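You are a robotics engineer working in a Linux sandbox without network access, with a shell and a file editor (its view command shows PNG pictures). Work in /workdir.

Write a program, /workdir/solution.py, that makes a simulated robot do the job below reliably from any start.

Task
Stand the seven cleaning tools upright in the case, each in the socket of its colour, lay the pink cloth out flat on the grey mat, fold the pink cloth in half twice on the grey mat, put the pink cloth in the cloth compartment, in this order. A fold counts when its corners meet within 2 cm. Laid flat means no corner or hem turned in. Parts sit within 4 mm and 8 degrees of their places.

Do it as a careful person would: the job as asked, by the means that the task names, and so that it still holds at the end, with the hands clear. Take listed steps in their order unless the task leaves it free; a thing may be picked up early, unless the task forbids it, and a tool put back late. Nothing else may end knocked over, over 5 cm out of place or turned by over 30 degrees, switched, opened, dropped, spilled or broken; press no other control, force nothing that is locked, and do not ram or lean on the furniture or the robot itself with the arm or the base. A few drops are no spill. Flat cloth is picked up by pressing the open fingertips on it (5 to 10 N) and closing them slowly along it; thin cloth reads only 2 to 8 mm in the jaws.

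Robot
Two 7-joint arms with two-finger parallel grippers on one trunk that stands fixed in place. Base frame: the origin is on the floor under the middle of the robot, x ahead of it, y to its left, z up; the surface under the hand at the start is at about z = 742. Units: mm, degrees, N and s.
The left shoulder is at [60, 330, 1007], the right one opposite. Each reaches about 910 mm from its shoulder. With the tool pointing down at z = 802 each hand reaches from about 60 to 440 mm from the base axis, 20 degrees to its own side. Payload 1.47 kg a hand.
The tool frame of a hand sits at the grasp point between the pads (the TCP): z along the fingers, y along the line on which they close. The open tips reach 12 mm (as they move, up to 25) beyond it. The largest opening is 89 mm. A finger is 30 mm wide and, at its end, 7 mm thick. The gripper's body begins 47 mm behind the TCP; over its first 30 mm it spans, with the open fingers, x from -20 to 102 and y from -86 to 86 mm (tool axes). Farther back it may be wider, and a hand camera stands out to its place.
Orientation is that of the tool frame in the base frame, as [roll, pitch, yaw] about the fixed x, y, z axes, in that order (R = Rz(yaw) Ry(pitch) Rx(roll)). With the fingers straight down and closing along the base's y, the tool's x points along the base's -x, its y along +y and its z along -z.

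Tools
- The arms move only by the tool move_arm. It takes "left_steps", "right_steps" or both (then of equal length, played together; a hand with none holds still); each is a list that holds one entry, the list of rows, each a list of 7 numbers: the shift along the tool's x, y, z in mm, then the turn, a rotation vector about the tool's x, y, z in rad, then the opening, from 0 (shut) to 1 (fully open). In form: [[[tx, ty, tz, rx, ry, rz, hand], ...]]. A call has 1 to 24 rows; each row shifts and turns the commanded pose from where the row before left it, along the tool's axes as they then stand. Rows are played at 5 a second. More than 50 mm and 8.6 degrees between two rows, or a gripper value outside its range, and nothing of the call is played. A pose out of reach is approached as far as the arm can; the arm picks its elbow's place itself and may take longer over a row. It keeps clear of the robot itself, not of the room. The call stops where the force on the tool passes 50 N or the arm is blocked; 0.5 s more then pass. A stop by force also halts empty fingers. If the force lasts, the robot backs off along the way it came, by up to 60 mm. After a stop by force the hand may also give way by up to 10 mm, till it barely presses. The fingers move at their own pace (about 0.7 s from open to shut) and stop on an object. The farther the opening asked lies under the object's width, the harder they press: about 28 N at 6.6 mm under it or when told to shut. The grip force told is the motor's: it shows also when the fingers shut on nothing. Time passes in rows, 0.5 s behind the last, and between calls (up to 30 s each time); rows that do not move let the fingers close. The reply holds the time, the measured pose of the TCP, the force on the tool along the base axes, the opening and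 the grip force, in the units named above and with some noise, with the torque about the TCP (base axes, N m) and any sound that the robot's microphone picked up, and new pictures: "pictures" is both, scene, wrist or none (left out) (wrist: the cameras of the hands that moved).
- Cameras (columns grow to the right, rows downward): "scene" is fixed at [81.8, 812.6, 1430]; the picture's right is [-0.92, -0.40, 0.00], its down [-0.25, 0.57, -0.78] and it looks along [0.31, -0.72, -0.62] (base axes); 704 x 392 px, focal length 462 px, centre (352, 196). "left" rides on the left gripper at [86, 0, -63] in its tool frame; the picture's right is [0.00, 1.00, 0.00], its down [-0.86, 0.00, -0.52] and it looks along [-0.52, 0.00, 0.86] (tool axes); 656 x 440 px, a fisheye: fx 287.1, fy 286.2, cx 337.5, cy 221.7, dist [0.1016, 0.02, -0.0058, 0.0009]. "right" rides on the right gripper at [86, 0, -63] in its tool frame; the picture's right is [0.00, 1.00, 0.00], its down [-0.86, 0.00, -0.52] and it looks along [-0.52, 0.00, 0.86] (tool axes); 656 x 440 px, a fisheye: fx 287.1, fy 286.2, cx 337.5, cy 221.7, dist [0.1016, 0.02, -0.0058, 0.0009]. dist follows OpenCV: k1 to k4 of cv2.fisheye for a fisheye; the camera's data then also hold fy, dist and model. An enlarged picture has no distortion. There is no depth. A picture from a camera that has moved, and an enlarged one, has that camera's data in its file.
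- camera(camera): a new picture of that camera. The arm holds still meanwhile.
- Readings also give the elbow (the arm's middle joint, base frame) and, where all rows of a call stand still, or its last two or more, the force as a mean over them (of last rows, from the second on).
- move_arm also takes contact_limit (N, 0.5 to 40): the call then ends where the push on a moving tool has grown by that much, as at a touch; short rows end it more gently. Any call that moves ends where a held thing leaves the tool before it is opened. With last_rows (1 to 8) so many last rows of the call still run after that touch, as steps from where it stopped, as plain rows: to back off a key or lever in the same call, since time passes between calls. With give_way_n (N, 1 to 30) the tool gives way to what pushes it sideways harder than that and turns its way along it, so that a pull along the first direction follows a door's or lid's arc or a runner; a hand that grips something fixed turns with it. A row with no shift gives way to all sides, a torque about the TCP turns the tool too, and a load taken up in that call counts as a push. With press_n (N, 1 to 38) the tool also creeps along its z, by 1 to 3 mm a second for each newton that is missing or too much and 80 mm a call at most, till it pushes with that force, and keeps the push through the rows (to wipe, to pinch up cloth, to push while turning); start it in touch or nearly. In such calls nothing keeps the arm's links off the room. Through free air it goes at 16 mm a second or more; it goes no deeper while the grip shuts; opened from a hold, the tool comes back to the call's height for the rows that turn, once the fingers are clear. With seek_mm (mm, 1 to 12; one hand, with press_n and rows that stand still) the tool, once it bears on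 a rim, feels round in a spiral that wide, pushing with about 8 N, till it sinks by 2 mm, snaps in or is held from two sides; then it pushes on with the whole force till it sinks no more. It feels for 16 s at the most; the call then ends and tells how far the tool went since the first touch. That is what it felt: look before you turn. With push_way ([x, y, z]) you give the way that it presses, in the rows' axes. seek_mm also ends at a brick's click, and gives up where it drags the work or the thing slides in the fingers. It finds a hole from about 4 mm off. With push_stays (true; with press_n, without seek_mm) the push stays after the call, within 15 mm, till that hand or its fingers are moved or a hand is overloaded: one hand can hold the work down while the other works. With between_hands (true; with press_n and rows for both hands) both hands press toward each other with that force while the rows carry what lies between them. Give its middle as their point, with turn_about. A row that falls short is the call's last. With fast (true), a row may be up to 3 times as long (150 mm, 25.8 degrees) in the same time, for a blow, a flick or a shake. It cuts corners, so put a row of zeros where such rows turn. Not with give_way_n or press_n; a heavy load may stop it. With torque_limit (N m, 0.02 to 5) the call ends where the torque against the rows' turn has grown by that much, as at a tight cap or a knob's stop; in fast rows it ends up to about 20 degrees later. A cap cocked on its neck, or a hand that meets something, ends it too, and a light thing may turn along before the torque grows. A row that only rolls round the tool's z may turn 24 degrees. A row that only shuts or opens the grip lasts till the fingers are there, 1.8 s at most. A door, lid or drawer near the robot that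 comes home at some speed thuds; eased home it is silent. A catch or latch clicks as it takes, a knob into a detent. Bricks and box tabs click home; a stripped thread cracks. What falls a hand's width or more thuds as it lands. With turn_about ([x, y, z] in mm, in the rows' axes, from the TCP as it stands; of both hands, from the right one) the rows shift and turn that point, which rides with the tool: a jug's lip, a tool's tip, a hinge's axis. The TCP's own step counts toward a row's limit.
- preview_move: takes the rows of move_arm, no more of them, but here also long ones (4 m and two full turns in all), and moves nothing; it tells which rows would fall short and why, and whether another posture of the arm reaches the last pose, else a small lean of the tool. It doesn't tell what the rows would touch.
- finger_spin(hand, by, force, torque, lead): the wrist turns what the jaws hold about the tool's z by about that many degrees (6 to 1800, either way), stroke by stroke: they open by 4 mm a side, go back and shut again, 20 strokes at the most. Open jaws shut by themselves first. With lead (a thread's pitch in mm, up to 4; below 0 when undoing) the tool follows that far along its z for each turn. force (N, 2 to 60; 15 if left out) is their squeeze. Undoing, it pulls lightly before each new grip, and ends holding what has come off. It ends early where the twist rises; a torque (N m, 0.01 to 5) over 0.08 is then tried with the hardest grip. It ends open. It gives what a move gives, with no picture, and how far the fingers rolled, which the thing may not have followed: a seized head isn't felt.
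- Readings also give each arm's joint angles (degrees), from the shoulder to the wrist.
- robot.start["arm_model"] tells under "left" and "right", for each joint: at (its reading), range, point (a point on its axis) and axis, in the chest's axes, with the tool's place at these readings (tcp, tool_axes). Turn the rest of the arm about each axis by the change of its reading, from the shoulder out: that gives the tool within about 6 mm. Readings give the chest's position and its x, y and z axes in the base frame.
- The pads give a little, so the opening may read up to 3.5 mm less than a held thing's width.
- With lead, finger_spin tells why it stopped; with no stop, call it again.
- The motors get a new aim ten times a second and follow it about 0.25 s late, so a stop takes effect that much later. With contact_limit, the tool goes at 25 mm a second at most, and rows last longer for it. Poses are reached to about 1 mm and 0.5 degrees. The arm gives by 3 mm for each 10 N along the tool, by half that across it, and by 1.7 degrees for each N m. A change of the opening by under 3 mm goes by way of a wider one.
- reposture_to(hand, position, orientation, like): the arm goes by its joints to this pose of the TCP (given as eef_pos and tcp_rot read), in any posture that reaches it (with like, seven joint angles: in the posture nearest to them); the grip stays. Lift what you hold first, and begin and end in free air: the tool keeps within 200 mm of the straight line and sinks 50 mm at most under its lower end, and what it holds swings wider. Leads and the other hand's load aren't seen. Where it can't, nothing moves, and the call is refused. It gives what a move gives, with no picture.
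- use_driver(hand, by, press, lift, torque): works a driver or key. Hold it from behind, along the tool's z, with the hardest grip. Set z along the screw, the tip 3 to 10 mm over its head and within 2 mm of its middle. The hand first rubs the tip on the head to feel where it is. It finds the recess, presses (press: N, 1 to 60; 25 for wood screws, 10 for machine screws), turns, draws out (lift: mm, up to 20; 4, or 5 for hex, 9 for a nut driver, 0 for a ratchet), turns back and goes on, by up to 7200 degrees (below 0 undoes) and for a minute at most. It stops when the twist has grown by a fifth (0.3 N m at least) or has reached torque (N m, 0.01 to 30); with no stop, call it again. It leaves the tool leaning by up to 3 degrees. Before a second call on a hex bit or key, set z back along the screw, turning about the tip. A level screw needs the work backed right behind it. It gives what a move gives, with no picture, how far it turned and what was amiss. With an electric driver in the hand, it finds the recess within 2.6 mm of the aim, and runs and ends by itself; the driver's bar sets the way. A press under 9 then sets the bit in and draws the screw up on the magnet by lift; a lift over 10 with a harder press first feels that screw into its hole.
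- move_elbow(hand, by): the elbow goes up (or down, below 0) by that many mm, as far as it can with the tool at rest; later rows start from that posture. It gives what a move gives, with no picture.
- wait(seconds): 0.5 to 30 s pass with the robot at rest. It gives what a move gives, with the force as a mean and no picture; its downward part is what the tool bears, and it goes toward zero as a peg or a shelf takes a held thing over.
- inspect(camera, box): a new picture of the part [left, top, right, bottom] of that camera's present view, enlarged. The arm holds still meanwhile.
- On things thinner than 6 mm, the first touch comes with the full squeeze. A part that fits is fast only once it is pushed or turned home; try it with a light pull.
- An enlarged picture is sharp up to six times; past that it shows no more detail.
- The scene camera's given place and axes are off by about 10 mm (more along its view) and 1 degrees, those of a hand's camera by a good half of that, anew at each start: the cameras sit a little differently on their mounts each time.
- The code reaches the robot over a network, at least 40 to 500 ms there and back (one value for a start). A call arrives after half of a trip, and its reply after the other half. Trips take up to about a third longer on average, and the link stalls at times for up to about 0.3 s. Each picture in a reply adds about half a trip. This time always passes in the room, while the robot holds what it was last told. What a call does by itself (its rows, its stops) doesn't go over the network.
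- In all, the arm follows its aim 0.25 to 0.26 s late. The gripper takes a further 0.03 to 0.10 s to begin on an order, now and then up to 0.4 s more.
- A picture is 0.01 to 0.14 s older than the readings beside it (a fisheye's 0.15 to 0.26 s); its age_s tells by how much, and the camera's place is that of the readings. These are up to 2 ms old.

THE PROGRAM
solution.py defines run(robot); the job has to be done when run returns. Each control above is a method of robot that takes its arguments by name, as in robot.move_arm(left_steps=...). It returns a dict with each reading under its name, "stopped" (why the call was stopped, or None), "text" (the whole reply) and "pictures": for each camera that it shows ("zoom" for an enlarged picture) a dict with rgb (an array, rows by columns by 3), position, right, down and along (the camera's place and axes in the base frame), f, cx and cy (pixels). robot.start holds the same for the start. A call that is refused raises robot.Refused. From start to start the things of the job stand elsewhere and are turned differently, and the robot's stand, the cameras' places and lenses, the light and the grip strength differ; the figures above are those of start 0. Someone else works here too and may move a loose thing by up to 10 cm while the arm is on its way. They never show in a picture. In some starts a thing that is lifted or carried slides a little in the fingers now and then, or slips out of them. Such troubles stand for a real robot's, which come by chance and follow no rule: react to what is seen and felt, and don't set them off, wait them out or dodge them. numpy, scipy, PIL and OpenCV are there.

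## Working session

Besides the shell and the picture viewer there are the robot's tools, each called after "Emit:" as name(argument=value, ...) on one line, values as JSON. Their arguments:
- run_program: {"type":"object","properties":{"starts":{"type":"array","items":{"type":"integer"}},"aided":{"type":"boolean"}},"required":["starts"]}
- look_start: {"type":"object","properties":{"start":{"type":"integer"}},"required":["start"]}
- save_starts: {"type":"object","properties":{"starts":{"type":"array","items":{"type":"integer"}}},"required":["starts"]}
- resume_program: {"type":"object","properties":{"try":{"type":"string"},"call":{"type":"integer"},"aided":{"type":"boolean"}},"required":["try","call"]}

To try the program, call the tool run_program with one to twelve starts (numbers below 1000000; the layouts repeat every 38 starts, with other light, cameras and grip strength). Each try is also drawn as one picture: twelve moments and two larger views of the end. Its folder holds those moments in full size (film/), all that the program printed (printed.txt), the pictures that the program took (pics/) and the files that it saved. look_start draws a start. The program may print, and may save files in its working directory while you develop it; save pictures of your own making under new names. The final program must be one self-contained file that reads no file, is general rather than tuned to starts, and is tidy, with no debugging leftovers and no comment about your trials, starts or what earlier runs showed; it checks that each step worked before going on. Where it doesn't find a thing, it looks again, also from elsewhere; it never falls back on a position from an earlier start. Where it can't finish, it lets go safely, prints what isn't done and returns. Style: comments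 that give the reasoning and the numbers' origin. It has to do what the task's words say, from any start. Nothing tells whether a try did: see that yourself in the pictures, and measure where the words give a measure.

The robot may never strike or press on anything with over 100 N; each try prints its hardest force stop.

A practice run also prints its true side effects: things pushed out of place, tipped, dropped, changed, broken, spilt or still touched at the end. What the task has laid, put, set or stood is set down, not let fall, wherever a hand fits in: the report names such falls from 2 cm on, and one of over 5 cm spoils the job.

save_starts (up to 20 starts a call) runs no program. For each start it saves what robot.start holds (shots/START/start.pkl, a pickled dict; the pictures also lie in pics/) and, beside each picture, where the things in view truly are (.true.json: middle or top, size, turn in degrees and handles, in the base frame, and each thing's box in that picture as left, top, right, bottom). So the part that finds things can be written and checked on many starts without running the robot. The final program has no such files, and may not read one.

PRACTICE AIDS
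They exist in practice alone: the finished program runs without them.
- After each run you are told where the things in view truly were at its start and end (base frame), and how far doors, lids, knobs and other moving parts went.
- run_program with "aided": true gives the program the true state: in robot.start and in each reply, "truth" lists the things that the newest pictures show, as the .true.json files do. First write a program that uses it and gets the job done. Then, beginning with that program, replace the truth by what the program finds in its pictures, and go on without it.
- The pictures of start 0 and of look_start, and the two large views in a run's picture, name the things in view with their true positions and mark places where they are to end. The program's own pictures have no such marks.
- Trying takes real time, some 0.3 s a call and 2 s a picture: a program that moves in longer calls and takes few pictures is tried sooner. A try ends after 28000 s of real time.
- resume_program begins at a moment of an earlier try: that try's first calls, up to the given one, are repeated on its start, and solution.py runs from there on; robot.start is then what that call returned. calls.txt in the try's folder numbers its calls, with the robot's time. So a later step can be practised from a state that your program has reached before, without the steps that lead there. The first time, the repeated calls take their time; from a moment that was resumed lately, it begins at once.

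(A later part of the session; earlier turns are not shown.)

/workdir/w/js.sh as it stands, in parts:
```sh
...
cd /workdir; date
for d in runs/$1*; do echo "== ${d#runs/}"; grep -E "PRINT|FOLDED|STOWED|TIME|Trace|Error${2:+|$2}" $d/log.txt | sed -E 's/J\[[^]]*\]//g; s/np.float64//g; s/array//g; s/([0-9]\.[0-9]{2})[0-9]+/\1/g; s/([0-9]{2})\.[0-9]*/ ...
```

View /workdir/w/a.png

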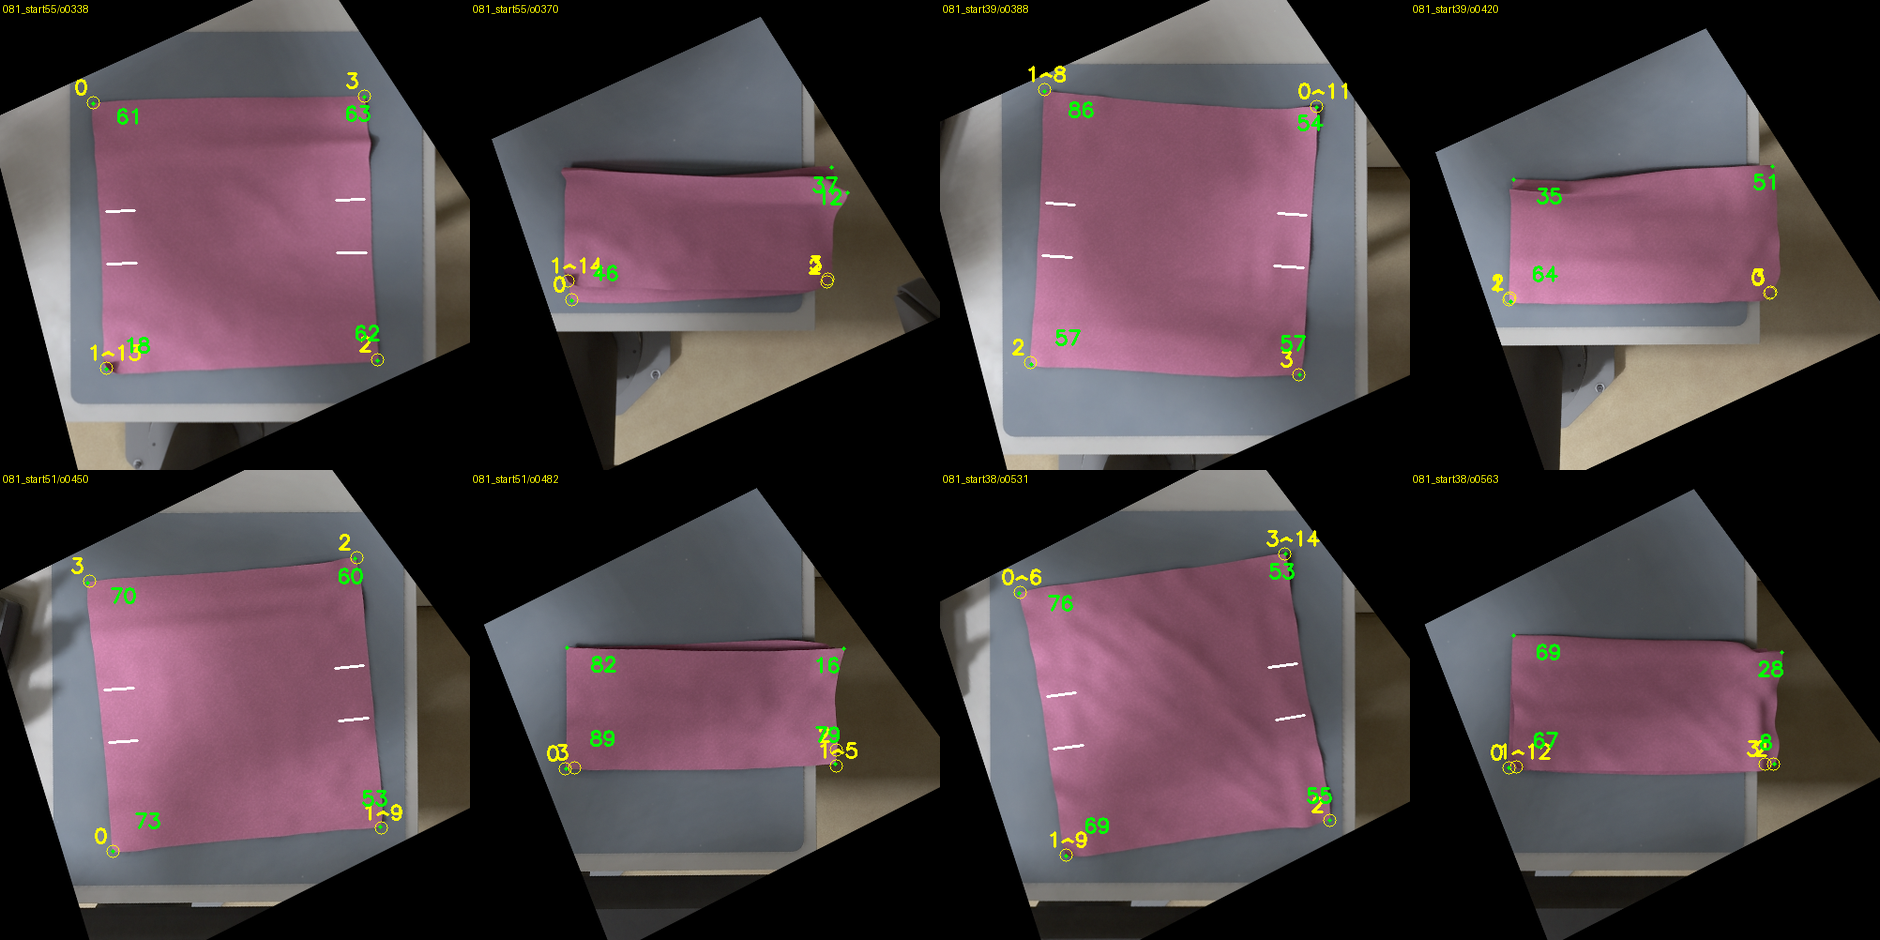

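```bash
cd /workdir; grep -E "^\[(33[2-8]) " runs/081_start51/log.txt | sed -E 's/ +/ /g' | cut -c1-230; for s in 65 54; do grep -E "\] (anchor|far|apex|taut|end|pull|flat\?|pinched)" runs/081_start$s/log.txt | sed -E 's/np.float64//g; s/array//g; s/([0-9]{2})\.[0-9]*/\1/g; s/ +/ /g; s/ [0-9]+s\]/]/; s/ corner.*//' | cut -c1-60 | tr '\n' ' '; echo; done; python3 w/mont.py 8 240 $(ls runs/081_start65/o0*.png | head -16)  runs/081_start54/o0*.png
```

```text
[332 539s] . e_arm 19 5r L [516.6 -86.2 840.9] F[-0.8 0.3 0.4] g0.0/21 J[ 48 32 -9 97 17 46 -60] 
[335 542s] . e_arm 4 2r L [499.4 -84.2 785.6] F[-0.4 0. -0.6] g0.0/21 J[ 47 35 -6 102 19 38 -62] R [286.3 -83.3 785.1] F[ 0.6 -0.6 0.3] g0.0/23 J[ 26 -7 24 162 -16 17 -26] 
[336 544s] . e_arm 2 2r L [499.6 -84.1 773.1] F[ 0.5 -0.4 0.5] g0.0/21 J[ 47 36 -6 102 18 37 -62] R [284.9 -83.1 774.6] F[ 0.3 -0.4 -0.3] g0.0/23 J[ 23 -4 25 162 -22 14 -21] 
[337 546s] . e_arm 8 {'press_n': 5.0} 6r L [499.8 -84.7 769.7] F[-2.7 2.5 6. ] M[ -4 -11 -5] rot[ 9.7 -0.1] g0.0/21 J[ 47 37 -6 102 18 36 -62] R [285.9 -82.5 768.4] F[-0.4 -0.2 0.2] M[-2 -2 3] rot[ 1. 10.3] g0.0/23 J[ 22 -2 25 162
[338 547s] . e_arm 11 {'press_n': 5.0} 3r L [500.6 -78.7 770. ] F[-0.9 0.7 0.4] M[ 3 -2 4] rot[10.1 -0.2] g0.0/21 J[ 46 36 -6 103 19 36 -63] R [285.5 -72.5 767.9] F[-2.5 -0.4 5.6] M[11 -7 3] rot[ 1. 10.3] g0.0/23 J[ 22 0 26 160 -2
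[338 547s] PRINT Setback: stopped in row 4 (right hand): the force on the tool passed its limit at 50 N (the readings are from after the stop); the commanded pose is now the measured one
[218] flat? 0.27 [161 79 161 198] [10 16 3.1 31] [232] anchor right 1 [ 604 -113] [241] pinched r 3.3 [248] far 269 [((0.6), ([268, -24]), ([103, 110]))] [(0.04), [256] pinched l 2.3 [259] taut 300 284 [275] flat? 0.49 [235 69 273 288] [15 6.7 3.7 14] [288] anchor right 1 [623 13] [297] pinched r 2.8 [304] far 292 [((0.86), ([292, -1.2]), ([91, 75 ]))] [(0.32) [312] pinched l 3.6 [315] taut 300 279 [323] apex 0.58 213 [208 238] 0.1 [331] pinched l 3.7 [334] taut 245 197 [344] flat? 0.46 [108 286 200 172 ] [12 17 10 36] [357] end [430 -18] [ 456 -284] ((0.11967981872929889), (0.8 [357] anchor right 1 [600 8.8] [366] pinched r 2.6 [373] far 278 [((0.86), ([267, -75]), ([176, 71]))] [(0.28), [381] pinched l 4.4 [384] taut 300 298 [392] apex 2.24 203 [203 254 ] 0.02 [400] pinched l 3.7 [403] taut 245 189 [413] flat? 0.67 [246 203 238 208] [2.9 0.4 2.1 4.3] 
[223] flat? 0.24 [122 170 181 88] [ 3.2 23 11 11 ] [237] anchor right 1 [ 672 -222] [246] pinched r 1.5 [256] flat? 0.18 [ 80 181 79 159] [ 8.9 9.3 8.5 17] [269] anchor right 1 [ 617 -152] [279] pinched r 3.6 [285] far 160 [((0.39), ([158, -28]), ([150, 16 ]))] [(0.24) [293] far 159 [] [(0.48), (1.26)] [301] far 177 [((0.51), ([176, 16]), ([34, 30]))] [(0.22), ( [314] flat? 0.29 [136 188 85 238] [20 20 9.4 4.5] [327] anchor right 1 [ 552 -272 ] [336] pinched r 3.2 [356] flat? 0.22 [166 159 94 106] [ 0.2 17 5.1 7.9] [369] anchor right 1 [ 634 -391] [378] pinched r 3.2 [385] far 198 [((0.27), ([170, -84]), ([27 , 78]))] [(0.82), [393] far 194 [((0.21), ([ 146, -116]), ([44, 85 ]))] [(0.8) [401] far 200 [] [(0.15), (0.18)] [414] flat? 0.41 [250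 95 174 279] [25 2.4 3.7 18] [427] anchor right 1 [ 711 -239] [436] pinched r 2.3 [443] far 238 [((0.46), ([237, 9.9]), ([24, 52])), ((0.32),  
```

View /workdir/w/a.png

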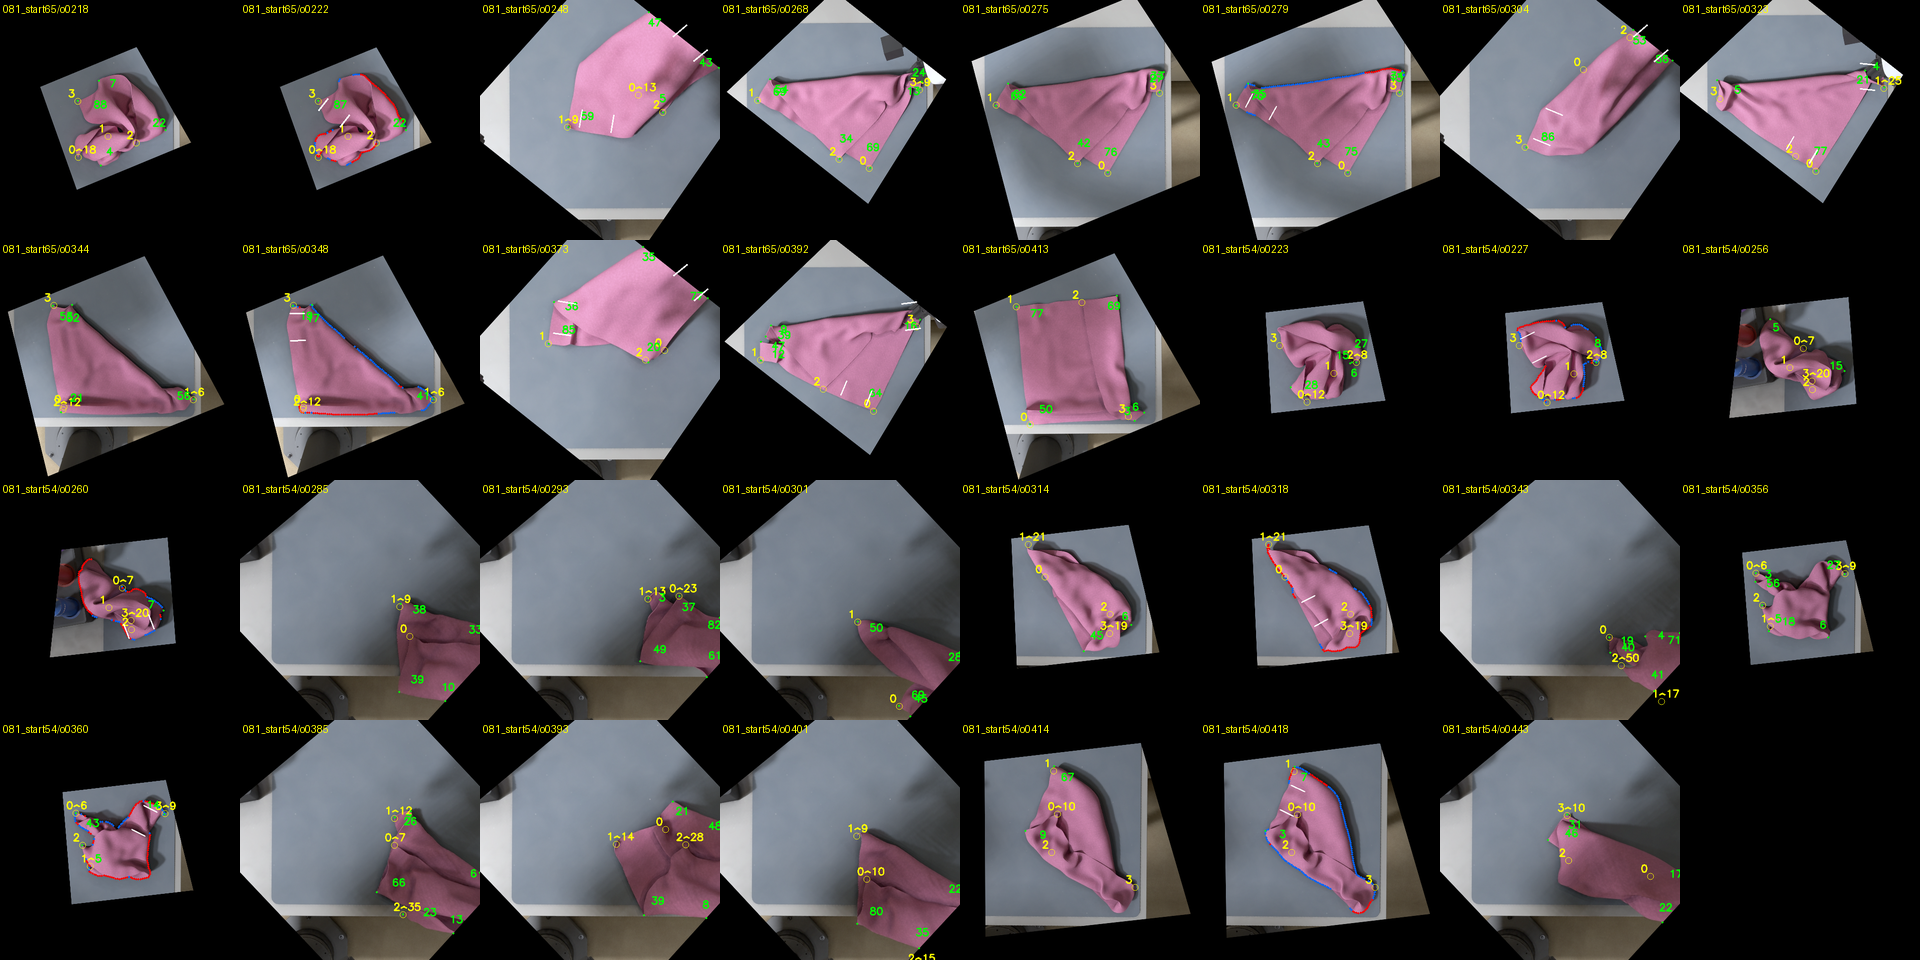

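```bash
cd /workdir; wc -l src/*; cat src/65_fold.py
```

```text
   252 src/10_base.py
   208 src/20_rig.py
   142 src/30_find.py
   135 src/32_toolsee.py
   238 src/35_site.py
   240 src/40_tools.py
   199 src/50_clothsee.py
   247 src/55_handling.py
   363 src/60_cloth.py
   182 src/65_fold.py
    36 src/70_run.py
  2242 total
# ------------------------------------------------------------------------------------------
# Folding the cloth and putting it away
# ------------------------------------------------------------------------------------------
FOLD_PATH = ((205, 140, 0), (185, 112, 0), (130, 72, 15), (65, 38, 35), (0, 16, 50))
PACKET_PATH = ((152, 290, -45), (152, 180, -45), (136, 135, -40), (85, 75, -30), (28, 30, -15), (0, 12, -5))
# Turning one end over onto the other, as (share of the way, height, lean toward that other end).
FLIP_PATH = ((0, 0, 65), (0.07, 40, 35), (0.25, 70, 5), (0.5, 82, -20), (0.75, 70, -40), (0.93, 40, -55), (1, 18, -55))
OVERHANG, BITE = 22.0, 19.0     # of the end beyond the table, and of the fingers on it
OFF_HEMS = 52.0
FOLDED_SIDES = {1: ((112, 250), (142, 290)), 2: ((112, 125), (144, 149))}
PACKET_GAP, PACKET_BITE = 66.0, 12.0


class Folder(Spreader):
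    """Lifted at the middles of two opposite sides, the cloth hangs in two halves and is laid down
    folded once. Fingers that pinch from above take only the top layer, so for the second fold
    one end is laid over the table's edge, where a finger gets under both."""

    def __init__(self, site):
        super().__init__(site)
        self.trails = []        # for each fold made so far, the bearing from it to the free edges

    @property
    def brink(self):
        """The y of the table's right edge."""
        return self.site.mat.middle[1] + TABLE_FROM_MAT[0, 1]

    def is_folded(self, outline, times):
        """Corners that are 20 mm apart would make a side 10 mm longer or leave as much missing."""
        least, most = FOLDED_SIDES[times]
        if len(self.trails) == times: log('folded?', times, outline.sides, outline.missing)
        sides = np.sort(outline.sides).reshape(2, 2).T
        return len(self.trails) >= times and np.all((least < sides) & (sides < most)) and outline.missing.max() < 14

    def flip_poses(self, start, end):
        """The right hand's ideal poses for turning the cloth over, with its tips going from start to end."""
        turn = bearing(end - start)
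        return [{self.rig.right: Pose.putting(TIP, at_height(start + share * (end - start), MAT_Z + height), turn - 90, lean * toward(turn))}
                for share, height, lean in FLIP_PATH]

    def fold_once(self, outline):
        """It is laid down wholly on the mat, and then once more with its end over the brink."""
        mat, plans = self.site.mat, []
        k = outline.side_before(90)
        holds = list(self.pair_holds((outline.mid_side(k), outline.mid_side(k + 2)), ANY_TILT))
        for (cost, hold), x in itertools.product(sorted(holds, key=lambda option: option[0])[:6], mat.middle[0] + np.arange(-100, 101, 20)):
            turn = 180 * round(hold.frame.turn / 180)
            goal = Frame(np.array([x, self.brink - OVERHANG + HALF]) - 48 * toward(turn), turn)
            start = np.array([x, self.brink]) + (HALF / 2 - OFF_HEMS) * toward(turn)
            with suppress(Setback):
                ideals = hold.ideal(goal, *FOLD_PATH[-1]), *self.flip_poses(start, start + (0, CLOTH_SIZE - 2 * BITE))[::3]
                plans.append((cost + sum(map(shortfall, ideals)) / 15 + abs(x - mat.middle[0]) / 200, hold, goal))
        try:
            hold, goal = self.choose(plans, FOLD_PATH, "fold the cloth")
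        except NoRoom:      # there is more of it nearer to the robot and further from the case
            return self.pull(outline, 90 * np.argmax(mat.to_local(outline.middle)))
        log('fold', goal.middle - mat.middle, goal.turn, hold.leaning, [int(length(p.lean)) for p in hold.poses.values()], shortfall(hold.ideal(goal, *FOLD_PATH[-1])))
        self.pinch(self.hover(hold, outline, FOLD_GAP))
        for place, over in ((Frame(goal.middle + (0, OVERHANG + 28), goal.turn), 0), (goal, 80)):
            self.hoist(hold, place, *FOLD_PATH[0][:2], over=over)
            self.lay(hold, place, FOLD_PATH)
            self.rig.settle()
            hold = hold.moved(place)
        self.release(hold.poses)
        self.trails, self.known_corners = [goal.turn], goal.to_base([(HALF - 25, -HALF), (HALF - 25, HALF)])

    def scoop(self, pose):
        """Takes the lower finger down outside the overhanging end, in under it and up to this
        pose. Then the upper finger closes on it."""
        hand, inward = self.rig.right, at_height(unit(pose.lean), 0)

        def station(back, height, gap):
            lower = np.array([0, -np.sign(pose.axes[2, 1]) * gap / 2, finger_reach(gap)])
            return Pose.putting(lower, pose.to_base(TIP) - back * inward + height * UP, pose.yaw, pose.lean)

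        self.site.travel(hand, station(BITE + 15, 60, 62), 62)
        self.rig.move(*(hand.to(station(*place, 62), stride=12) for place in ((BITE + 15, -30), (0, -30), (0, 0))),
                      hand.to(station(0, 0, 0), 0, rows=6), hand.to(rows=2))
        self.check_hold([hand])

    def fold_again(self, outline):
        rig, k = self.rig, outline.side_before(90)
        ends = np.roll(outline.quad, -k, axis=0).reshape(2, 2, 2)
        corners = np.array([max(end, key=lambda point: point @ toward(self.trails[0])) for end in ends])
        end = corners[1] + OFF_HEMS * unit(ends[1].mean(axis=0) - corners[1])
        along = unit(ends[1].mean(axis=0) - ends[0].mean(axis=0))
        span = (end[1] - self.brink + OVERHANG - BITE) / along[1]
        log('flip', end, along, span)
        ideals = self.flip_poses(end - span * along, end - (CLOTH_SIZE + 6 - span) * along)
        self.scoop(ideals[0][rig.right])
        rig.move(*(together(within_reach(ideal), stride=12) for ideal in ideals[1:]))
        self.check_hold([rig.right])
        self.release([rig.right])
        self.trails[1:], self.known_corners = [bearing(along)], corners[1:]

    def pat(self, hold, frame, ground=MAT_Z):
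        """Where the cloth was held its upper layers stay arched, till they are pressed down."""
        poses = hold.at(frame, 20, ground - MAT_Z + 4)
        self.rig.move(together(poses, 50, gap=0, rows=4))
        self.press(poses, DRAW)
        self.rig.move(together(poses, 40, stride=10), together(poses, HOVER, gap=PACKET_GAP, rows=4))

    def stow(self, outline):
        """The fingers stand on the mat either side of the packet's loose corner, so they gather
        up all four layers just where these have to stay together. Hanging from there, it is laid
        down along a diagonal of the compartment."""
        hand = self.rig.left
        self.rig.rest(self.rig.right)
        self.site.check_case(hand)
        case = self.site.case
        corner = max(outline.quad, key=lambda point: point @ toward(self.trails).sum(axis=0))
        turn = bearing(outline.quad.mean(axis=0) - corner)
        frame = Frame(corner + PACKET_BITE * toward(turn), turn)
        options = [(abs(tilt) / 3, Pose.putting(finger_reach(PACKET_GAP) * UP, at_height(frame.middle, MAT_Z + corner_drop(tilt)),
                                                yaw, tilt * toward(turn)))
                   for tilt in (0, -10, -20, 10) for yaw in (turn, turn + 180)]
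        plans = []
        for (cost, poses), diagonal in itertools.product(self.pinches({hand: options}, PACKET_GAP), (45, -45, 135, -135)):
            hold, trail = Hold(frame, poses), case.turn + diagonal
            goal = Frame(case.to_base(COMPARTMENT_AT) - (96 - PACKET_BITE) * toward(trail), trail)
            with suppress(Setback):
                strain = sum(shortfall(hold.ideal(goal, *station)) for station in PACKET_PATH)
                plans.append((cost + abs(diagonal) / 180 + strain / 40, hold, goal))
        hold, goal = self.choose(plans, PACKET_PATH, "put the cloth away")
        log('stow', hold.frame.turn, goal.turn, goal.turn - case.turn, hold.leaning, [length(p.lean) for p in hold.poses.values()], [shortfall(hold.ideal(goal, *station)) for station in PACKET_PATH])
        self.hover(hold, outline, PACKET_GAP)
        self.pat(hold, frame)
        self.pinch(hold.poses)
        self.rig.move(*(together(hold.at(frame, 0.6 * back, *rest), stride=25) for back, *rest in PACKET_PATH[-3::-1]))
        self.lay(hold, goal, PACKET_PATH)
        self.release([hand])
        self.pat(hold, goal, CASE_FLOOR)

    def tuck_in(self):
        """Tells whether the packet is in its compartment, after pushing in what rests on the wall."""
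        rig, case, hand = self.rig, self.site.case, self.rig.left
        compartment = Frame(case.to_base(COMPARTMENT_AT), case.turn)
        for _ in range(4):
            rig.rest(rig.right)
            rig.move(hand.to(hand.view_pose(at_height(compartment.middle, CASE_FLOOR), 330, above=18), OPEN))
            rig.settle()
            outline = Outline.seen(hand.look_closely(level_grid(compartment.middle, 130, CASE_TOP, 130)), compartment.middle, 160, CASE_TOP)
            if outline is None:
                return False
            local = compartment.to_local(outline.points)
            index, axis = peak(np.abs(local))
            excess = abs(local[index, axis]) - COMPARTMENT_SIZE / 2
            log('stowed?', outline.sides, outline.missing, excess)
            if not 2 < excess < 40:
                break
            frame = Frame(outline.points[index], case.turn + 90 * axis + 180 * (local[index, axis] > 0))
            path = (-20, 40), (-20, 0), (excess + 12, 0)
            with suppress(NoRoom):
                hold = self.fingertips(frame, CASE_TOP + 2.5, path)
                for pusher, pose in hold.at(frame, *path[0]).items():
                    rig.rest(rig.other(pusher))
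                    self.site.travel(pusher, pose, 0)
                self.stroke(hold, path)
        return excess < 10

    def step(self):
        """Looks at the cloth and does what comes next. Tells whether the job was finished already.
        A fold that has come out badly is spread out again."""
        try:
            outline = self.look()
            if self.is_folded(outline, 2):
                self.stow(outline)
            elif self.is_folded(outline, 1):
                self.fold_again(outline)
            elif not self.is_flat(outline):
                self.trails = []
                self.spread(outline)
            elif not self.smooth_corners(outline):
                self.fold_once(outline)
        except Astray:
            if len(self.trails) == 2 and self.tuck_in():
                return True
            self.trails = []
            self.fetch()
        return False
```

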